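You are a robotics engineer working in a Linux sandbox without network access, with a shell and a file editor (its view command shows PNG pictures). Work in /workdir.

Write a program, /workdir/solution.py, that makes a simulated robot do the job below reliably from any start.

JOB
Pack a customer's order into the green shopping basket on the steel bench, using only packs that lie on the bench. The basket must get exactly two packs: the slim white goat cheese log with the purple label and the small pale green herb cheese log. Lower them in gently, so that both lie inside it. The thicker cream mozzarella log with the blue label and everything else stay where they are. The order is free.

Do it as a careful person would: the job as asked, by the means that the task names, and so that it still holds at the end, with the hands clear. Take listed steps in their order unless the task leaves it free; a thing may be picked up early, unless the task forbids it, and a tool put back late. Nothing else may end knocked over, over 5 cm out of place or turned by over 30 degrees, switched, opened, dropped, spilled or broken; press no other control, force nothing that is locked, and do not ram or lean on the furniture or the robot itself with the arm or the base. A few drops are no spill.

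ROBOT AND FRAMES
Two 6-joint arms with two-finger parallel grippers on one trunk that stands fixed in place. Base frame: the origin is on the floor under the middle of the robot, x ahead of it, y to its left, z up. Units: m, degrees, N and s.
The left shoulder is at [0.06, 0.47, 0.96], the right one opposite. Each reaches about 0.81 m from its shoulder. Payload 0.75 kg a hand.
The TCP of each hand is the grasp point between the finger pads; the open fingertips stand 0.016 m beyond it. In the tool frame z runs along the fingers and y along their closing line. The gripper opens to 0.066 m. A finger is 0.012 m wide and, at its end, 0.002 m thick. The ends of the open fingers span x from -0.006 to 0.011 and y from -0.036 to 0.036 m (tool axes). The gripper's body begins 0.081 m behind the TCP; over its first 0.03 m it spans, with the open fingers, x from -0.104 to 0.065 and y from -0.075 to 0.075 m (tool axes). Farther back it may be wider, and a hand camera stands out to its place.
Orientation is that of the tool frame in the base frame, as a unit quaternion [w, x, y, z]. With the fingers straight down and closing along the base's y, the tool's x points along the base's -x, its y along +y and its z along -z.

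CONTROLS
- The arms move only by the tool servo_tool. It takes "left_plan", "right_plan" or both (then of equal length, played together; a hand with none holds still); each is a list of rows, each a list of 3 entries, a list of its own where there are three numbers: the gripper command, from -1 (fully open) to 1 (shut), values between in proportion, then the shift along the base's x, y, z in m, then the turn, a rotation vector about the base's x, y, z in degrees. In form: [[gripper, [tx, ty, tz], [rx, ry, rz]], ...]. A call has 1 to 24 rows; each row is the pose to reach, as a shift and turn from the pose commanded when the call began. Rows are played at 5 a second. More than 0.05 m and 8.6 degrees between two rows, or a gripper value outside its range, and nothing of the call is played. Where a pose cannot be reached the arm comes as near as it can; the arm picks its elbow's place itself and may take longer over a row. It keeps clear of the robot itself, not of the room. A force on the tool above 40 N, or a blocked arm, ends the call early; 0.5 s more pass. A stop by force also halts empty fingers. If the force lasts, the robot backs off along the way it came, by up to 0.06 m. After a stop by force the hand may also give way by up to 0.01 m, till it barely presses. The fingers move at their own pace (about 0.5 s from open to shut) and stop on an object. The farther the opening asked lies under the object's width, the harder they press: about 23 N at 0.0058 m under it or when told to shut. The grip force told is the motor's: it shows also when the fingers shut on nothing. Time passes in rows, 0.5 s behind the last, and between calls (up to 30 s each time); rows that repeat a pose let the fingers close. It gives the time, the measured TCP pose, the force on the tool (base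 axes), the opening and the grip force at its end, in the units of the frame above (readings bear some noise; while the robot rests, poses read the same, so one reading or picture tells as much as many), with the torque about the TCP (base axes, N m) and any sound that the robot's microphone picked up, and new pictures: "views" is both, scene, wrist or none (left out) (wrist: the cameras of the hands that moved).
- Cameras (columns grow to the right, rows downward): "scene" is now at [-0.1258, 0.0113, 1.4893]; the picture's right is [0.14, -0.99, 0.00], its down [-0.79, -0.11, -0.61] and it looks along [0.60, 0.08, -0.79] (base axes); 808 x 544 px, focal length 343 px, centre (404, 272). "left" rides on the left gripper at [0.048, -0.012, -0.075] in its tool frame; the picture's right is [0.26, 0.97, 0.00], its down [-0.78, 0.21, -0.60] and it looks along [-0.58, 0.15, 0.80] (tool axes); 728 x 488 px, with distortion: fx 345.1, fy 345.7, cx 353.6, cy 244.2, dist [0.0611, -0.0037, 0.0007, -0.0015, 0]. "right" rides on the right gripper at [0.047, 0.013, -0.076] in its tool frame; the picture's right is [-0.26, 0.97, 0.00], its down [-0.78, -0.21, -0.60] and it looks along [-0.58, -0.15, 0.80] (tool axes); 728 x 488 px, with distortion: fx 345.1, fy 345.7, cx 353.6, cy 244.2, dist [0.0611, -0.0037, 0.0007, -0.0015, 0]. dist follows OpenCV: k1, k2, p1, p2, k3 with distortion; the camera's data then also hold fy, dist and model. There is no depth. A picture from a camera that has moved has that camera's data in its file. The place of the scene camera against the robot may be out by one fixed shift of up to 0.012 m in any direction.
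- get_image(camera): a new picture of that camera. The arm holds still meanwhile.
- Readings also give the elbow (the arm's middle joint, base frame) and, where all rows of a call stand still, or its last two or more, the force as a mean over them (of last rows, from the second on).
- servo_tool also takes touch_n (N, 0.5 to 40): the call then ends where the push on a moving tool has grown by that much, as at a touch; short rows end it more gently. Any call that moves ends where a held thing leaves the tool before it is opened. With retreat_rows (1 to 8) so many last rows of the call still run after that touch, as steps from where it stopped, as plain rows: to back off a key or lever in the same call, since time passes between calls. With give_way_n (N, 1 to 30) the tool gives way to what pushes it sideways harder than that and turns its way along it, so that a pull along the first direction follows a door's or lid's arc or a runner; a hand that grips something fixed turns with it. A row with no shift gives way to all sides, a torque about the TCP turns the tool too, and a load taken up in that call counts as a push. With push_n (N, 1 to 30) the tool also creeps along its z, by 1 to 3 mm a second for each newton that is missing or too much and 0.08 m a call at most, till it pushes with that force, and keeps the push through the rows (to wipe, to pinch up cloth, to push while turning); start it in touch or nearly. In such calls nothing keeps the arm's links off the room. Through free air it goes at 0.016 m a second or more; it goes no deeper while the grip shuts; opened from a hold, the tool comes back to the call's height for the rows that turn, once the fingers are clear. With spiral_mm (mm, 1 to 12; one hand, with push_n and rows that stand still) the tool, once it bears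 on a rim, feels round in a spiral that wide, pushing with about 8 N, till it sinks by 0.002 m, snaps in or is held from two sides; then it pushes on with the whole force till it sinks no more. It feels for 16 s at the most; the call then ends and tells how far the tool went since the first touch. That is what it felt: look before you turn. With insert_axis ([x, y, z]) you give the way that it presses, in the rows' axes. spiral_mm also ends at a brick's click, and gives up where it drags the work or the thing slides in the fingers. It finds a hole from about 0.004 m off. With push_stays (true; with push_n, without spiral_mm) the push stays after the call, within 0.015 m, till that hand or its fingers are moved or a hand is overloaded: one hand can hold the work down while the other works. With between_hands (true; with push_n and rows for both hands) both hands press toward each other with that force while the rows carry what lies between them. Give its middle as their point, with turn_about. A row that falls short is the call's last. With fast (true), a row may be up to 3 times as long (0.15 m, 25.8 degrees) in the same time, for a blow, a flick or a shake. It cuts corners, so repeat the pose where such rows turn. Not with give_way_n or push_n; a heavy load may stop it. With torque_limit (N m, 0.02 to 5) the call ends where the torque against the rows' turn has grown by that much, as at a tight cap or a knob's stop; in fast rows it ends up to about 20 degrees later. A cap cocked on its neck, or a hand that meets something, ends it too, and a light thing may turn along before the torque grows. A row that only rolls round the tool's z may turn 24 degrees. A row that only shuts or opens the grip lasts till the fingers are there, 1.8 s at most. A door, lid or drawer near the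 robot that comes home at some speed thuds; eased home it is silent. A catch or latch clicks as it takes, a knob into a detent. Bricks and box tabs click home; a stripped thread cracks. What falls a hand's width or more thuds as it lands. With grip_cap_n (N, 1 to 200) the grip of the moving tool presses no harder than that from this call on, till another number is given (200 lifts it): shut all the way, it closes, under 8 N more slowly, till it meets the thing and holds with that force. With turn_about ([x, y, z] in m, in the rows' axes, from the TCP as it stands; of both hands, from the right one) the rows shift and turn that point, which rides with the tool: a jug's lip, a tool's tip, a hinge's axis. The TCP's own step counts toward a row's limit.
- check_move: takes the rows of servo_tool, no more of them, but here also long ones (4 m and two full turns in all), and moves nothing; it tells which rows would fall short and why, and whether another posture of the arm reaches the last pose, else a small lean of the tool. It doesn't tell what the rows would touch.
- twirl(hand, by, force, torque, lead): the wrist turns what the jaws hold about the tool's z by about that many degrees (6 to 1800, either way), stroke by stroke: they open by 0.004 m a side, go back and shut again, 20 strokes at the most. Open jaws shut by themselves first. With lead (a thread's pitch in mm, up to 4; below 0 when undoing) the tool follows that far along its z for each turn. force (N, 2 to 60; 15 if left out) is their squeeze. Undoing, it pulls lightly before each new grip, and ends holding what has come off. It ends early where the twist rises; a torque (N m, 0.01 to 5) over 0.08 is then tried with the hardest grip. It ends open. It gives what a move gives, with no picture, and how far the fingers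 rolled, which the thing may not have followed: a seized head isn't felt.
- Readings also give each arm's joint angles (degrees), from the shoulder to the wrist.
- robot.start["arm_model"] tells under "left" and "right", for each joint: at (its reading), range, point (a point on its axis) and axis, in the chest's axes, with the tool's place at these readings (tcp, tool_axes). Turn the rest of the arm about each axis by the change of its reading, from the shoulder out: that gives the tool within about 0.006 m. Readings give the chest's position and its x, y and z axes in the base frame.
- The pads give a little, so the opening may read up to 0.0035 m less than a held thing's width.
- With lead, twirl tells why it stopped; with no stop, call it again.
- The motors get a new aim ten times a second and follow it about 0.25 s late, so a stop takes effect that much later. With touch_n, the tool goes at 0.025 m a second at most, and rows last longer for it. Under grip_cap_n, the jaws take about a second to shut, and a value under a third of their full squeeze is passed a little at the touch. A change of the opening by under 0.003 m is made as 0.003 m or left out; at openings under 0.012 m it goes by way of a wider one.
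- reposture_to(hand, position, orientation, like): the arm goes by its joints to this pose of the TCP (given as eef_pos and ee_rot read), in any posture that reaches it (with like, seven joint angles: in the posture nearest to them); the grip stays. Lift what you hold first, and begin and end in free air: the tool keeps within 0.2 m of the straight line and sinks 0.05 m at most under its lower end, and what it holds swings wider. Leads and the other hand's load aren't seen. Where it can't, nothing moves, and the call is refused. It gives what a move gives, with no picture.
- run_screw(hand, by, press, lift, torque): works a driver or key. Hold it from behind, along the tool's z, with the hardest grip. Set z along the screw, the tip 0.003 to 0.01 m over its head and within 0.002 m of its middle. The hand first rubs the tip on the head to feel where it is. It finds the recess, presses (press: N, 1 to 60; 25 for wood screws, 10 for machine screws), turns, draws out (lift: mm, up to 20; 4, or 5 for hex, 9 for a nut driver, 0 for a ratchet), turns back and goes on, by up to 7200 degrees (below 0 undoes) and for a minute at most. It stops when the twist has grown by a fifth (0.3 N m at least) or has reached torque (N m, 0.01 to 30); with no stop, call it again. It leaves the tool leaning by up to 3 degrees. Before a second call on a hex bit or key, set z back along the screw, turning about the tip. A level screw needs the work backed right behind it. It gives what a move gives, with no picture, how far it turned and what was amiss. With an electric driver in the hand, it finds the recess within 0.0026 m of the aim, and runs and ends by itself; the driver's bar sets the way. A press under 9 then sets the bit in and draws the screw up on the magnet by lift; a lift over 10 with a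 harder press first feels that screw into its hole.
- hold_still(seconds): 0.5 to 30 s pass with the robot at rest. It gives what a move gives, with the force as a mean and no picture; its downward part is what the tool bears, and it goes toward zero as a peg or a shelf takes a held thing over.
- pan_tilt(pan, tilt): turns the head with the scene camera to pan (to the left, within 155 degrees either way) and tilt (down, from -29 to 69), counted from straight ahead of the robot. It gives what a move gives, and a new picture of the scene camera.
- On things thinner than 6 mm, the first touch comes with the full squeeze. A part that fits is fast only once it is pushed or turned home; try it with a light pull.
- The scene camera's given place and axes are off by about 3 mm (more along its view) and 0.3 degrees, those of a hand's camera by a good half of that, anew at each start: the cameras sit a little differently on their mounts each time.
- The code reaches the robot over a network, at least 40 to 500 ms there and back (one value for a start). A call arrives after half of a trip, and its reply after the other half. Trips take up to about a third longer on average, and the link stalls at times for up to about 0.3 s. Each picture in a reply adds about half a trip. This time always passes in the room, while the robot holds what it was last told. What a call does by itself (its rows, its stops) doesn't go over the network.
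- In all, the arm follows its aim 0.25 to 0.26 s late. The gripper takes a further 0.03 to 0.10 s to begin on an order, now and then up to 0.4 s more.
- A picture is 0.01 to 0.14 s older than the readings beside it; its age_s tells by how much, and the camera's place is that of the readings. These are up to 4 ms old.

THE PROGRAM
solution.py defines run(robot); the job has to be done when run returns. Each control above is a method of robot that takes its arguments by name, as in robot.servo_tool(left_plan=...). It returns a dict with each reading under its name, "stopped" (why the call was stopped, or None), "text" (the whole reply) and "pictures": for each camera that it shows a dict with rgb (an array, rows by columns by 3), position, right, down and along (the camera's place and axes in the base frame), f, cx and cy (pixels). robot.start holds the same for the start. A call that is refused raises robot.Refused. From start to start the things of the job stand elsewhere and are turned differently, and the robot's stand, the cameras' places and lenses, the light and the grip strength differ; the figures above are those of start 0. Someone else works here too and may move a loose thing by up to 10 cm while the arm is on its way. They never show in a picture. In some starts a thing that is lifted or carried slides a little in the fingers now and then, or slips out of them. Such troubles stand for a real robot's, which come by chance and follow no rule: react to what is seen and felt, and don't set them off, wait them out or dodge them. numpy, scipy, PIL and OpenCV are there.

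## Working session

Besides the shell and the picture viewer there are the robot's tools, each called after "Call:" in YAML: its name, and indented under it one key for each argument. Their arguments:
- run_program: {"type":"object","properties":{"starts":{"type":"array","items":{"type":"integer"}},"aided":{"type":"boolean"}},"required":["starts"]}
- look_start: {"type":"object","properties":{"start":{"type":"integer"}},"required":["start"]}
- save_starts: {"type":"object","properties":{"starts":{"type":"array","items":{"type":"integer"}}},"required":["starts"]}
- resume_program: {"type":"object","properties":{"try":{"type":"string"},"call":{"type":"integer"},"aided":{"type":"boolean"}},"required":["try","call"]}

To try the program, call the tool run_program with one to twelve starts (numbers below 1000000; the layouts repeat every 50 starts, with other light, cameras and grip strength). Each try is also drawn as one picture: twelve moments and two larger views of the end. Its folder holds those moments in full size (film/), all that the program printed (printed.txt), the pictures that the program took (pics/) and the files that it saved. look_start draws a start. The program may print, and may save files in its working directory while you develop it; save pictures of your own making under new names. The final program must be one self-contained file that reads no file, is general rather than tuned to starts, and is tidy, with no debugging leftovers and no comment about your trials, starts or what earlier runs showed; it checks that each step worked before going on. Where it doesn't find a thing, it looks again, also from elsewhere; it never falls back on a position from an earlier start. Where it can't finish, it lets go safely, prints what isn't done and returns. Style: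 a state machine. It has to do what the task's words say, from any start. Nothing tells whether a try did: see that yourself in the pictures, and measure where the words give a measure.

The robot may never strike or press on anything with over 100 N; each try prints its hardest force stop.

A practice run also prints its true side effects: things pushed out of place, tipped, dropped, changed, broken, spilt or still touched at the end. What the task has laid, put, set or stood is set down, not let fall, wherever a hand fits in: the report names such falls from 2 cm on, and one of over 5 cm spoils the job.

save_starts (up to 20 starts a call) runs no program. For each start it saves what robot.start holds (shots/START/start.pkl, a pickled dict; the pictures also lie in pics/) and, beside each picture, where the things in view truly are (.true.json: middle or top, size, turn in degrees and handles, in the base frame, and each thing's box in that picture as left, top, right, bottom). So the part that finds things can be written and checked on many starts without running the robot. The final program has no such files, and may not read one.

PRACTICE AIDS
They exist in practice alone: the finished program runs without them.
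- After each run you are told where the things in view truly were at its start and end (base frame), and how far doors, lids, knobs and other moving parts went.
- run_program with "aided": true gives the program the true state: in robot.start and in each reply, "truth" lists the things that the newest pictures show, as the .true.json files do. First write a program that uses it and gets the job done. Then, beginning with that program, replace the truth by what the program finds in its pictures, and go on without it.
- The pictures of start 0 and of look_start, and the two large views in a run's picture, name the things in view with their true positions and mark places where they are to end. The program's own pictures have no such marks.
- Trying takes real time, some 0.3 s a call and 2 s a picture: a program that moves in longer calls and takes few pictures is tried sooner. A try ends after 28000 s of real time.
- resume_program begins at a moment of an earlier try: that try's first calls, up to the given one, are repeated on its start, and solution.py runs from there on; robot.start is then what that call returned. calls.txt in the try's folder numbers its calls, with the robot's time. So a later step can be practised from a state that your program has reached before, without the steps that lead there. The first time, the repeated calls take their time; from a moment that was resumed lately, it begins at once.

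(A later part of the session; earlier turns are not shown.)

```bash
cd /workdir && ls -la src dev && cat src/a_head.py src/b_geom.py
```

```text
dev:
total 80
drwxr-xr-x 2 agent agent 4096 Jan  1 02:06 .
drwxr-xr-x 8 agent agent 4096 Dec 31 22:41 ..
-rw-r--r-- 1 agent agent 4690 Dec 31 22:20 ba.py
-rw-r--r-- 1 agent agent 2088 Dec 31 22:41 c1.py
-rw-r--r-- 1 agent agent  767 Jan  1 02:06 cal_cache.py
-rw-r--r-- 1 agent agent  810 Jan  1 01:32 data.py
-rw-r--r-- 1 agent agent 1274 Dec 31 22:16 e1.py
-rw-r--r-- 1 agent agent  943 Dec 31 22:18 e2.py
-rw-r--r-- 1 agent agent 1070 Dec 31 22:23 e3.py
-rw-r--r-- 1 agent agent 1334 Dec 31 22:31 e4.py
-rw-r--r-- 1 agent agent 1728 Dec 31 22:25 kin.py
-rw-r--r-- 1 agent agent  836 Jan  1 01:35 lib.py
-rw-r--r-- 1 agent agent  888 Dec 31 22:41 rec.py
-rw-r--r-- 1 agent agent 1011 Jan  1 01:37 t_cal.py
-rw-r--r-- 1 agent agent  736 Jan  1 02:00 t_find.py
-rw-r--r-- 1 agent agent 1979 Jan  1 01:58 t_logs.py
-rw-r--r-- 1 agent agent  998 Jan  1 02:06 t_plan.py
-rw-r--r-- 1 agent agent 1475 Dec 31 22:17 vz.py
-rw-r--r-- 1 agent agent 2005 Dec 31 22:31 xlib.py

src:
total 64
drwxr-xr-x 2 agent agent 4096 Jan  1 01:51 .
drwxr-xr-x 8 agent agent 4096 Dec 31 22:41 ..
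-rw-r--r-- 1 agent agent 3932 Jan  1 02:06 a_head.py
-rw-r--r-- 1 agent agent 9135 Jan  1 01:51 b_geom.py
-rw-r--r-- 1 agent agent 5759 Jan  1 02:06 c1_camera.py
-rw-r--r-- 1 agent agent 8348 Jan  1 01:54 c2_edges.py
-rw-r--r-- 1 agent agent 3239 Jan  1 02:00 c3_logs.py
-rw-r--r-- 1 agent agent 7271 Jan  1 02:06 d_plan.py
-rw-r--r-- 1 agent agent 7348 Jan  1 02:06 e_arm.py
"""Pack the goat cheese log and the herb cheese log into the shopping basket.

The scene camera finds the basket.  Each arm measures its own joint offsets from a few pictures of
its hand camera, finds its log by outline and label, and lowers it along a path planned against a
model of the basket.  Where the forearm would meet the rim first, the log goes to the other hand.
Lengths are in metres and angles in radians; poses are 4 x 4 matrices in the base frame.
"""
from dataclasses import dataclass, replace
from enum import Enum, auto
from functools import cache, cached_property
from itertools import combinations, product

import cv2
import numpy as np
from scipy.optimize import differential_evolution, least_squares
from scipy.spatial.transform import Rotation

DEG = np.pi / 180

# The workplace
BENCH_Z = 0.8
BASKET_FLOOR_Z = 0.804
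BASKET_TOP_Z = 1.041
WALL_TOP_Z = 1.03
FOOT_HALF = np.array([0.17, 0.105])         # half length and half width of the wall at the bench
WALL_FLARE = 0.032                          # how far the wall leans out up to the rim
LIP_HALF = np.array([0.215, 0.15])
HANDLE_HALF = np.array([0.209, 0.144])      # the centre line of the handles folded on the rim
HANDLE_Z, HANDLE_RADIUS, HANDLE_BEND, HANDLE_GAP = 1.034, 0.0035, 0.034, 0.04

# The robot
UPPER_ARM, FOREARM, HAND = 0.3058, 0.3, 0.1997
UPPER_ARM_CRANK = 11.23 * DEG
JOINT_LOW = np.array([-100, -70, 24, -150, 20, -160]) * DEG
JOINT_HIGH = np.array([100, 66, 150, 150, 119, 160]) * DEG
LEAD_UP = np.array([0.2, 0.55, 0.45, 0.1, 0.2, 0.15]) * DEG         # of a command over a joint that turns up
LEAD_DOWN = -np.array([0.2, 0.85, 0.85, 0.1, 0.4, 0.15]) * DEG      # and over one that turns down
FINGERTIP = 0.016
FULL_OPENING = 0.066
OPEN, SHUT = -1.0, 1.0
SIDES = {"left": 1, "right": -1}
HAND_BOXES = (((-0.006, -0.038, -0.005), (0.011, 0.038, 0.016)),        # in the tool's frame
              ((-0.016, -0.05, -0.04), (0.02, 0.05, -0.005)),
              ((-0.03, -0.062, -0.072), (0.03, 0.062, -0.04)),
              ((-0.035, -0.076, -0.111), (0.035, 0.076, -0.072)),
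              ((0.03, -0.028, -0.092), (0.065, 0.028, -0.06)),
              ((-0.105, -0.024, -0.135), (-0.03, 0.024, -0.088)),
              ((-0.032, -0.032, -0.2), (0.032, 0.032, -0.111)))
FINGER_WEDGE = np.array([(-0.009, -0.002, 0.019), (0.013, -0.002, 0.019),  # y counts from the pad
                         (-0.019, -0.002, -0.06), (0.029, 0.012, -0.038), (-0.01, 0.05, -0.05)])
FOREARM_BOXES = (((-0.02, -0.04, -0.125), (0.02, 0.04, 0.018)),         # from the wrist
                 ((-0.013, -0.022, -0.26), (0.013, 0.022, -0.125)))

# How the job is done
GRIP_N = 6.0
GRIP_DEPTH = 0.004                          # how far a log's middle lies beyond the TCP
HELD_OPENING = (0.036, 0.06)
CARRY_Z = 1.13
HOVER = 0.055                               # how far short of a log the hand stops for a last look
STANDOFF = 0.08                             # the same, before it takes a log from the other hand
HANDS_APART = 0.022                         # along a log that both hands hold
BEST_SIGHT = np.array([0, -0.316, 0.949])   # the middle of a hand camera's view past the fingers
BASKET_SPREAD = np.array([0.02, 0.02, 0.01, 0, 0, 5 * DEG])
LOG_SPREAD = np.array([0.015, 0.015, 0.001, 0, 0, 12 * DEG])
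CALIBRATION_STAGES = [(degrees * DEG, reach) for degrees, reach in (    # for rays, and for the rim
    (4, 0), (2, 0), (1, 0), (0.5, 0), (0.3, 0), (0.2, 0.015), (0.2, 0.01), (0.2, 0.006), (0.2, 0.004), (0.2, 0.004))]


@dataclass(frozen=True)
class Kind:
    name: str
    length: float
    width: float
    height: float
    label_tint: tuple       # the logarithms of red and of blue over green


GOAT = Kind("goat cheese log", 0.15, 0.05, 0.042, (0.2, 0.28))
HERB = Kind("herb cheese log", 0.13, 0.05, 0.042, (0.0, -0.5))
MOZZARELLA = Kind("mozzarella log", 0.15, 0.064, 0.05, (-0.32, 0.14))
KINDS, ORDER = (GOAT, HERB, MOZZARELLA), (GOAT, HERB)


# ------------------------------------------------------------------------------------- geometry

def ramp(value, zero_at, one_at):
    return np.clip((value - zero_at) / (one_at - zero_at), 0, 1)


def vector(x, y, z):
    return np.stack(np.broadcast_arrays(x, y, z), -1).astype(float)


def frame(position=(0, 0, 0), rotvec=(0, 0, 0)):
    """The pose of a position and a rotation vector; either may be a stack."""
    position, rotvec = np.broadcast_arrays(np.asarray(position, float), np.asarray(rotvec, float))
    pose = np.zeros(position.shape[:-1] + (4, 4))
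    turns = Rotation.from_rotvec(np.array(rotvec).reshape(-1, 3)).as_matrix()
    pose[..., :3, :3] = turns.reshape(position.shape + (3,))
    pose[..., :3, 3] = position
    pose[..., 3, 3] = 1
    return pose


def shift(x=0, y=0, z=0):
    return frame(vector(x, y, z))


def turn(x=0, y=0, z=0):
    return frame(rotvec=vector(x, y, z))


def origin(pose):
    return pose[..., :3, 3]


def heading(pose):
    return np.arctan2(pose[1, 0], pose[0, 0])


def transform(pose, points):
    return points @ np.swapaxes(pose[..., :3, :3], -1, -2) + pose[..., None, :3, 3]


def rotation_between(start, end):
    """The rotation vector, in the base's axes, that turns one pose into the other."""
    return Rotation.from_matrix(end[..., :3, :3] @ np.swapaxes(start[..., :3, :3], -1, -2)).as_rotvec()


def displaced(pose, by=(0, 0, 0), rotvec=(0, 0, 0)):
    """The pose shifted, and turned about its own origin, in the base's axes."""
    return frame(origin(pose) + by, rotvec) @ frame(-origin(pose)) @ pose


def straight_path(start, end, steps=12):
    share = np.linspace(0, 1, steps + 1)[:, None]
    return displaced(start, share * (origin(end) - origin(start)), share * rotation_between(start, end))


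def hanging_pose(position, yaw, lean=(0, 0, 0)):
    """A tool pose with the fingers down and the camera looking toward yaw, then leaned."""
    return frame(position, lean) @ turn(z=yaw) @ turn(y=np.pi)


def rounded_box_distance(x, y, half_x, half_y, radius):
    """Signed distance to a rectangle with round corners."""
    x, y = np.abs(x) - half_x + radius, np.abs(y) - half_y + radius
    return np.hypot(np.maximum(x, 0), np.maximum(y, 0)) + np.minimum(np.maximum(x, y), 0) - radius


def prism_distance(sideways, upward):
    """Signed distance to a prism, from those to its side and to its top."""
    return (np.hypot(np.maximum(sideways, 0), np.maximum(upward, 0))
            + np.minimum(np.maximum(sideways, upward), 0))


def edge_points(boxes, spacing):
    """Points along the edges of boxes."""
    points = []
    for low, high in boxes:
        axes = [np.linspace(a, b, int(np.ceil((b - a) / spacing)) + 1) for a, b in zip(low, high)]
        grid = np.array(list(product(*axes)))
        points.append(grid[((grid == low) | (grid == high)).sum(1) >= 2])
    return np.vstack(points)


def resampled(line, count):
    """Evenly spaced points on a closed line."""
    line = np.vstack([line, line[:1]])
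    run = np.r_[0, np.cumsum(np.linalg.norm(np.diff(line, axis=0), axis=1))]
    spots = np.linspace(0, run[-1], count, endpoint=False)
    return np.stack([np.interp(spots, run, column) for column in line.T], 1)


def rounded_loop(half, radius, z, count):
    """Evenly spaced points on a level rectangle with round corners, anticlockwise."""
    angles = (np.arange(32) + 0.5) * np.pi / 16
    round_about = np.c_[np.cos(angles), np.sin(angles)]
    loop = np.sign(round_about) * (half - radius) + radius * round_about
    return resampled(np.c_[loop, np.full(len(loop), z)], count)


HAND_POINTS = edge_points(HAND_BOXES, 0.035)
FOREARM_POINTS = edge_points(FOREARM_BOXES, 0.02)
HANDLE_LINE = rounded_loop(HANDLE_HALF, HANDLE_BEND, HANDLE_Z, 160)


@dataclass
class Log:
    """A cheese log; its pose has x along its length."""
    kind: Kind
    pose: np.ndarray

    def distance(self, points):
        x, y, z = np.moveaxis(transform(np.linalg.inv(self.pose), points), -1, 0)
        sideways = rounded_box_distance(x, y, self.kind.length / 2, self.kind.width / 2, 0.005)
        return prism_distance(sideways, z - self.kind.height / 2)

    def outline(self, view):
        """Points on the log's silhouette that the view shows, and its normals there."""
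        points = log_points(self.kind)
        hull = cv2.convexHull(view.project(transform(self.pose, points)).astype(np.float32), returnPoints=False)
        points = resampled(points[hull.ravel()], 80)
        pixels = view.project(transform(self.pose, points))
        shown = sample(view.usable, pixels) > 0.99
        return points[shown], outward_normals(pixels, pixels.mean(0))[shown]

    @staticmethod
    def edge_strength(view, pixels, normals):
        xx, xy, yy = np.moveaxis(sample(view.creases, pixels), -1, 0)
        x, y = normals.T
        return (xx * x * x + 2 * xy * x * y + yy * y * y) * (1 - 0.8 * sample(view.busy, pixels + 7 * normals))


@cache
def log_points(kind):
    """Points on a log's wrapper: a rounded tube that is crimped flat at both ends."""
    angles = np.linspace(0, 2 * np.pi, 16, endpoint=False)
    y = np.sign(np.cos(angles)) * np.abs(np.cos(angles)) ** 0.7 * kind.width / 2
    z = np.sign(np.sin(angles)) * np.abs(np.sin(angles)) ** 0.7 * kind.height / 2
    rings = [vector(end * (kind.length / 2 - inset), y, z * swell)
             for end in (-1, 1) for inset, swell in ((0, 0.05), (0.016, 0.65), (0.034, 1))]
    return np.vstack(rings)


@dataclass
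class Basket:
    """The basket; its pose has x along its length and z = 0 on the floor of the room."""
    pose: np.ndarray

    def _wall_distance(self, points):
        x, y, z = np.moveaxis(transform(np.linalg.inv(self.pose), points), -1, 0)
        flare = WALL_FLARE * np.clip((z - BENCH_Z) / (WALL_TOP_Z - BENCH_Z), 0, 1)
        return x, y, z, rounded_box_distance(x, y, FOOT_HALF[0] + flare, FOOT_HALF[1] + flare, 0.035)

    def room_outside(self, points):
        """Clearance of points that have to stay beside or above the basket."""
        x, y, z, wall = self._wall_distance(points)
        lip = rounded_box_distance(x, y, *LIP_HALF, 0.045)
        return np.minimum(prism_distance(wall, z - BASKET_TOP_Z),
                          prism_distance(lip, np.abs(z - BASKET_TOP_Z + 0.016) - 0.016))

    def room_inside(self, points):
        """Clearance of points that have to stay in or above the basket."""
        _, _, z, wall = self._wall_distance(points)
        return prism_distance(-wall - 0.002, z - BASKET_TOP_Z)

    def outline(self, view):
        """Points on the inner edge of the handles that lie on the rim, and its normals in the view."""
        eye = origin(np.linalg.inv(self.pose) @ view.pose)
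        aside = np.cross(np.roll(HANDLE_LINE, -1, 0) - np.roll(HANDLE_LINE, 1, 0), HANDLE_LINE - eye)
        points = HANDLE_LINE + HANDLE_RADIUS * aside / np.linalg.norm(aside, axis=1, keepdims=True)
        pixels = view.project(transform(self.pose, points))
        normals = outward_normals(pixels, view.project(transform(self.pose, points * (0.98, 0.98, 1))))
        shown = (np.abs(points[:, 0]) > HANDLE_GAP) & (sample(view.usable, pixels) > 0.99)
        return points[shown], normals[shown]

    @staticmethod
    def edge_strength(view, pixels, normals):
        drop = sample(view.green, pixels - 1.5 * normals) - sample(view.green, pixels + 1.5 * normals)
        return np.maximum(drop, 0) * sample(view.dark, pixels + 2 * normals)


# ----------------------------------------------------------------------------------- kinematics

def link_frames(shoulder, joints):
    """The forearm's frame at the wrist and the tool's frame, for joint angles."""
    waist, lift, elbow, roll, pitch, twist = np.moveaxis(joints, -1, 0)
    upper = frame(shoulder, vector(0, 0, waist)) @ turn(y=lift + UPPER_ARM_CRANK)
    forearm = (upper @ frame((0, 0, UPPER_ARM), vector(0, elbow - UPPER_ARM_CRANK, 0))
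               @ frame((0, 0, FOREARM), vector(0, 0, roll)))
    return forearm, forearm @ turn(y=pitch) @ frame((0, 0, HAND), vector(0, 0, twist))


def solve_joints(shoulder, pose):
    """The joint angles, elbow up, for a tool pose, and by how much they overstep their ranges."""
    x, y, z = np.moveaxis(origin(pose) - HAND * pose[..., :3, 2] - shoulder, -1, 0)
    distance = np.sqrt(x * x + y * y + z * z)
    span = np.clip(distance, 0.05, UPPER_ARM + FOREARM - 1e-6)
    waist, slope = np.arctan2(y, x), np.arctan2(np.hypot(x, y), z)
    upper = slope - np.arccos((UPPER_ARM ** 2 + span ** 2 - FOREARM ** 2) / (2 * UPPER_ARM * span))
    fore = slope + np.arccos((FOREARM ** 2 + span ** 2 - UPPER_ARM ** 2) / (2 * FOREARM * span))
    wrist = turn(y=-fore) @ turn(z=-waist) @ pose
    joints = np.stack([waist, upper - UPPER_ARM_CRANK, fore - upper + UPPER_ARM_CRANK,
                       np.arctan2(wrist[..., 1, 2], wrist[..., 0, 2]),
                       np.arccos(np.clip(wrist[..., 2, 2], -1, 1)),
                       np.arctan2(wrist[..., 2, 1], -wrist[..., 2, 0])], -1)
    excess = np.abs(joints - np.clip(joints, JOINT_LOW, JOINT_HIGH)).sum(-1)
    return joints, excess + 10 * np.abs(distance - span)
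```

```bash
cd /workdir && cat src/c1_camera.py src/c2_edges.py
```

```text
# -------------------------------------------------------------------------------------- cameras

class View:
    """A picture, and its camera as carried by the head or by an arm with fingers that far open."""

    def __init__(self, picture, carrier, opening=FULL_OPENING):
        self.rgb, self.carrier, self.opening = np.ascontiguousarray(picture["rgb"]), carrier, opening
        self.focal = np.array([picture["f"], picture.get("fy", picture["f"])])
        self.centre = np.array([picture["cx"], picture["cy"]])
        self.distortion = np.array(picture.get("dist", np.zeros(5)), float)
        axes = np.array([picture["right"], picture["down"], picture["along"]]).T
        self.given = frame(picture["position"], Rotation.from_matrix(axes).as_rotvec())

    @property
    def pose(self):
        return self.carrier.camera_pose(self, self.carrier.errors)

    def project(self, points, pose=None):
        """The pixels of points; those behind the camera fall far outside the picture."""
        local = transform(np.linalg.inv(self.pose if pose is None else pose), points)
        x, y = np.moveaxis(local[..., :2] / np.maximum(local[..., 2:], 1e-3), -1, 0)
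        k1, k2, p1, p2, _ = self.distortion
        square = np.minimum(x * x + y * y, 4)
        radial = 1 + square * (k1 + square * k2)
        bent = np.stack([x * radial + 2 * p1 * x * y + p2 * (square + 2 * x * x),
                         y * radial + 2 * p2 * x * y + p1 * (square + 2 * y * y)], -1)
        return np.where(local[..., 2:] > 1e-3, bent * self.focal + self.centre, -1e4)

    def rays(self, pixels):
        """Unit vectors through pixels, in the camera's axes."""
        flat = (np.asarray(pixels, float) - self.centre) / self.focal
        flat = cv2.undistortPoints(flat.reshape(-1, 1, 2), np.eye(3), self.distortion).reshape(-1, 2)
        rays = np.c_[flat, np.ones(len(flat))]
        return rays / np.linalg.norm(rays, axis=1, keepdims=True)

    @cached_property
    def features(self):
        """Rays and descriptors of the picture's distinctive spots."""
        grey = cv2.cvtColor(self.rgb, cv2.COLOR_RGB2GRAY)
        sift = cv2.SIFT_create(nfeatures=1800, contrastThreshold=0.015, enable_precise_upscale=True)
        spots, descriptors = sift.detectAndCompute(grey, self.clear.astype(np.uint8))
        if len(spots) < 2:
            return np.zeros((0, 3)), np.zeros((0, 128), np.float32)
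        return self.rays([s.pt for s in spots]), np.sqrt(descriptors / (descriptors.sum(1, keepdims=True) + 1e-6))

    @cached_property
    def clear(self):
        """The pixels that the hand's own fingers don't cover."""
        return self.carrier.clear_pixels(self)

    @cached_property
    def usable(self):
        """One for the clear pixels away from the picture's border, else zero."""
        return cv2.erode(self.clear.astype(np.float32), np.ones((7, 7)), borderValue=0)

    @cached_property
    def smooth(self):
        return cv2.GaussianBlur(self.rgb.astype(np.float32), (0, 0), 0.8)

    @cached_property
    def green(self):
        red, green, blue = np.moveaxis(self.smooth, -1, 0)
        return ramp((green - np.maximum(red, blue)) / (green + 8), 0.03, 0.33)

    @cached_property
    def dark(self):
        return ramp(self.smooth.max(-1), 170, 110)

    @cached_property
    def lit(self):
        """The clear pixels that are brighter than most, but not blown out."""
        level = self.smooth.mean(-1)
        shown = self.clear & (self.smooth.max(-1) < 250)
        return shown & (level >= np.median(level[shown])) if shown.any() else self.clear

    @cached_property
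    def tints(self):
        """The logarithms of red and blue over green, with the picture's colour cast taken out."""
        tones = np.log(self.smooth + 8)
        tints = tones[..., ::2] - tones[..., 1:2]
        return tints - np.clip(np.median(tints[self.lit], axis=0), -0.08, 0.08)

    @cached_property
    def labels(self):
        """For each kind of log, how much each pixel looks like its label."""
        def likeness(tint):
            x, y = tint / np.hypot(*tint)
            along, across = self.tints @ (x, y) / np.hypot(*tint), np.abs(self.tints @ (-y, x))
            return (ramp(along, 0.5, 0.7) * ramp(along, 2, 1.7) * ramp(across, 0.13, 0.08)).astype(np.float32)

        return {kind: likeness(np.array(kind.label_tint)) for kind in KINDS}

    @cached_property
    def pale(self):
        """How much each pixel looks like a log's bare wrapper."""
        bright = self.smooth.mean(-1) / np.percentile(self.smooth[self.clear].mean(-1), 90)
        tinted = np.linalg.norm((self.tints - (0, -0.07)) * (1, 0.55), axis=-1)
        return (ramp(bright, 0.35, 0.5) * ramp(tinted, 0.15, 0.1)).astype(np.float32)

    @cached_property
    def creases(self):
        """The tensor xx, xy, yy of sharp edges, which soft shadows lack; its trace is one on a clear edge."""
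        tones = np.sqrt(self.smooth + 20)
        sharp, soft = (np.array(np.gradient(cv2.GaussianBlur(tones, (0, 0), blur), axis=(0, 1))) for blur in (0.7, 2.6))
        fine = sharp - soft
        dy, dx = fine * np.clip((fine * sharp).sum((0, 3)) / ((fine * fine).sum((0, 3)) + 1e-9), 0, 1)[..., None]
        tensor = cv2.GaussianBlur(np.dstack([(dx * dx).sum(-1), (dx * dy).sum(-1), (dy * dy).sum(-1)]), (0, 0), 0.8)
        energy = tensor[..., 0] + tensor[..., 2] + 1e-9
        grain = max(np.percentile(energy[self.lit], 25), 1.5e-4)
        beyond_grain = np.maximum(1 - 6 * grain / energy, 0)
        return tensor * (beyond_grain / (cv2.dilate(energy, np.ones((5, 5))) + 5 * grain))[..., None]

    @cached_property
    def busy(self):
        return cv2.GaussianBlur(cv2.dilate(self.creases[..., 0] + self.creases[..., 2], np.ones((3, 3))), (0, 0), 1)


# ---------------------------------------------------------------------------- fitting to pictures

def sample(image, pixels):
    """An image's values at pixels, and zero outside it."""
    shape = pixels.shape[:-1] + image.shape[2:]
    if not pixels.size:
        return np.zeros(shape)
    flat = np.clip(pixels, -1e4, 1e4).astype(np.float32).reshape(-1, pixels.shape[-2], 2)
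    return cv2.remap(image, flat, None, cv2.INTER_LINEAR, borderMode=cv2.BORDER_CONSTANT).reshape(shape)


def level_grid(low, high, cell, z):
    x, y = np.meshgrid(np.arange(low[0], high[0], cell), np.arange(low[1], high[1], cell), indexing="ij")
    return vector(x, y, z)


def band(distance, middle, half_width):
    """Weights that sum to one, for the cells at about that distance."""
    weights = np.maximum(1 - np.abs(distance - middle) / half_width, 0)
    return weights / weights.sum()


def best_placements(grid, maps, stencil, radius, count):
    """The level poses, at least a radius within a grid, where a stencil matches maps best.

    stencil(along, across, yaw) gives weights for each map, for cells within the radius.
    """
    cell = grid[1, 0, 0] - grid[0, 0, 0]
    reach = round(radius / cell)
    x, y = np.mgrid[-reach:reach + 1, -reach:reach + 1] * cell
    yaws = np.arange(0, np.pi, cell / radius * 1.8)
    scores = np.zeros(yaws.shape + maps[0].shape, np.float32)
    for score, yaw in zip(scores, yaws):
        along, across = x * np.cos(yaw) + y * np.sin(yaw), y * np.cos(yaw) - x * np.sin(yaw)
        for layer, weights in zip(maps, stencil(along, across, yaw)):
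            score += cv2.filter2D(layer, -1, weights.astype(np.float32), borderType=cv2.BORDER_CONSTANT)
    best = scores.max(0)
    peaks = np.argwhere(best == cv2.dilate(best, np.ones((7, 7))))
    peaks = peaks[((peaks >= reach) & (peaks < np.subtract(best.shape, reach))).all(1)]
    peaks = peaks[np.argsort(-best[tuple(peaks.T)])[:count]]
    return [frame(grid[i, j], (0, 0, yaws[scores[:, i, j].argmax()])) for i, j in peaks]


def outward_normals(pixels, inner):
    """Unit normals of a closed line of pixels, pointing away from inner pixels."""
    tangents = np.roll(pixels, -1, 0) - np.roll(pixels, 1, 0)
    normals = tangents[:, ::-1] * (1, -1) / (np.linalg.norm(tangents, axis=1, keepdims=True) + 1e-9)
    return normals * np.sign(((pixels - inner) * normals).sum(1, keepdims=True))


def improved(scaled, misses):
    """One Gauss-Newton step, for parameters and misses that are both scaled to a spread of one."""
    units, miss = np.eye(len(scaled)), misses(scaled)
    slopes = np.stack([(misses(scaled + 1e-3 * unit) - miss) / 1e-3 for unit in units], 1)
    return scaled - np.linalg.lstsq(np.vstack([slopes, units]), np.r_[miss, scaled], rcond=None)[0]


class Edges:
    """The edges that a view shows within reach of a thing's outline."""

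    def __init__(self, view, thing, reach):
        self.view = view
        self.points, self.normals = thing.outline(view)
        points = transform(thing.pose, self.points)
        pixels = view.project(points)
        scale = view.focal[0] / np.linalg.norm(points - origin(view.pose), axis=1)
        steps = np.linspace(-1, 1, 25)[:, None]
        found = thing.edge_strength(view, pixels + (steps * reach * scale)[..., None] * self.normals, self.normals)
        found = found * sample(view.usable, pixels) * (1 - 0.6 * steps ** 2)
        step = steps[found.argmax(0), 0]
        self.strength = found.max(0)
        self.targets = pixels + (step * reach * scale)[:, None] * self.normals
        self.weights = self.strength / (1 + 4 * step ** 2) / max(reach / 2, 0.002) / scale

    def misses(self, pose, camera=None):
        pixels = self.view.project(transform(pose, self.points), camera)
        return ((pixels - self.targets) * self.normals).sum(1) * self.weights


def fitted(thing, views, spread, reaches):
    """The thing moved so that its outline runs along edges; spread is how far it may shift and turn."""
    scaled = np.zeros(6)

    def posed(p):
        return thing.pose @ frame(*np.split(p * spread, 2))

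    for reach in reaches:
        found = [(Edges(view, replace(thing, pose=posed(scaled)), reach), view.pose) for view in views]
        scaled = improved(scaled, lambda p: np.concatenate([edges.misses(posed(p), eye) for edges, eye in found]))
    return replace(thing, pose=posed(scaled))


def support(thing, views, reach=0.004):
    """How well edges confirm the shown part of a thing's outline, from 0 to 1."""
    return np.concatenate([np.zeros(5)] + [Edges(view, thing, reach).strength for view in views]).mean()


def find_basket(view):
    """The basket in a picture from above, or None."""
    def stencil(along, across, _):
        distance = rounded_box_distance(along, across, *HANDLE_HALF, HANDLE_BEND)
        return [band(distance, -0.018, 0.012) - band(distance, 0.002, 0.01)]

    grid = level_grid((-0.05, -0.7), (1.05, 0.7), 0.005, HANDLE_Z)
    maps = [sample(view.green, view.project(grid))]
    baskets = [fitted(Basket(shift(z=-HANDLE_Z) @ pose), [view], BASKET_SPREAD, (0.02, 0.015, 0.01, 0.006, 0.004))
               for pose in best_placements(grid, maps, stencil, 0.26, 5)]
    basket = max(baskets, key=lambda basket: support(basket, [view]))
    return basket if support(basket, [view]) > 0.48 else None


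def matched_rays(first, second, most=60):
    """Pairs of rays of two views toward the same spots."""
    (rays_a, a), (rays_b, b) = first.features, second.features
    if min(len(a), len(b)) < 2:
        return np.zeros((0, 2, 3))
    distance = np.sqrt(np.maximum(2 - 2 * a @ b.T, 0))
    nearest = distance.argmin(1)
    best, second_best = np.partition(distance, 1, axis=1)[:, :2].T
    ratio = best / (second_best + 1e-6)
    good = np.flatnonzero((ratio < 0.8) & (distance.argmin(0)[nearest] == np.arange(len(a))))
    good = good[np.argsort(ratio[good])][:most]
    return np.stack([rays_a[good], rays_b[nearest[good]]], 1)


def calibrate(views, basket):
    """Fit the errors of the cameras' carriers, so that all views agree on spots and on the basket.

    Gives the basket, and for each carrier the number of its rays that meet their partners.
    """
    carriers = list(dict.fromkeys(view.carrier for view in views))
    spreads = [carrier.spread for carrier in carriers] + [BASKET_SPREAD * (1, 1, 0, 0, 0, 1)]
    spread, cuts = np.concatenate(spreads), np.cumsum([len(part) for part in spreads])[:-1]
    pairs = {(i, j): matched_rays(views[i], views[j]) for i, j in combinations(range(len(views)), 2)
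             if np.linalg.norm(origin(views[i].given) - origin(views[j].given)) > 0.04}
    index = np.concatenate([np.tile(pair, (len(rays), 1)) for pair, rays in pairs.items()])
    rays = np.concatenate(list(pairs.values()))

    def unpacked(scaled):
        *errors, move = np.split(scaled * spread, cuts)
        errors = dict(zip(carriers, errors))
        cameras = np.array([view.carrier.camera_pose(view, errors[view.carrier]) for view in views])
        return errors, cameras, basket.pose @ frame(move[:3] - (0, 0, basket.pose[2, 3]), move[3:])

    def ray_misses(cameras):
        a, b = np.einsum("nkij,nkj->kni", cameras[index, :3, :3], rays)
        base = origin(cameras[index[:, 1]]) - origin(cameras[index[:, 0]])
        across_a, across_b = np.cross(base, a), np.cross(base, b)
        return (across_a * b).sum(1) / np.sqrt((across_a ** 2 + across_b ** 2).sum(1))

    def misses(scaled):
        _, cameras, pose = unpacked(scaled)
        return np.concatenate([weights * ray_misses(cameras)]
                              + [edges.misses(pose, camera) for edges, camera in zip(found, cameras)])

    scaled = np.zeros(len(spread))
    for tolerance, reach in CALIBRATION_STAGES:
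        errors, cameras, pose = unpacked(scaled)
        for carrier in carriers:
            carrier.errors = errors[carrier]
        weights = 0.5 / tolerance / (1 + (ray_misses(cameras) / tolerance) ** 2)
        found = [Edges(view, Basket(pose), reach) for view in views] if reach else []
        scaled = improved(scaled, misses)
    meeting = np.bincount(index[np.abs(ray_misses(cameras)) < 0.3 * DEG].ravel(), minlength=len(views))
    calibrate.debug = ray_misses(cameras)
    return Basket(pose), {carrier: meeting[[view.carrier is carrier for view in views]].sum() for carrier in carriers}
```

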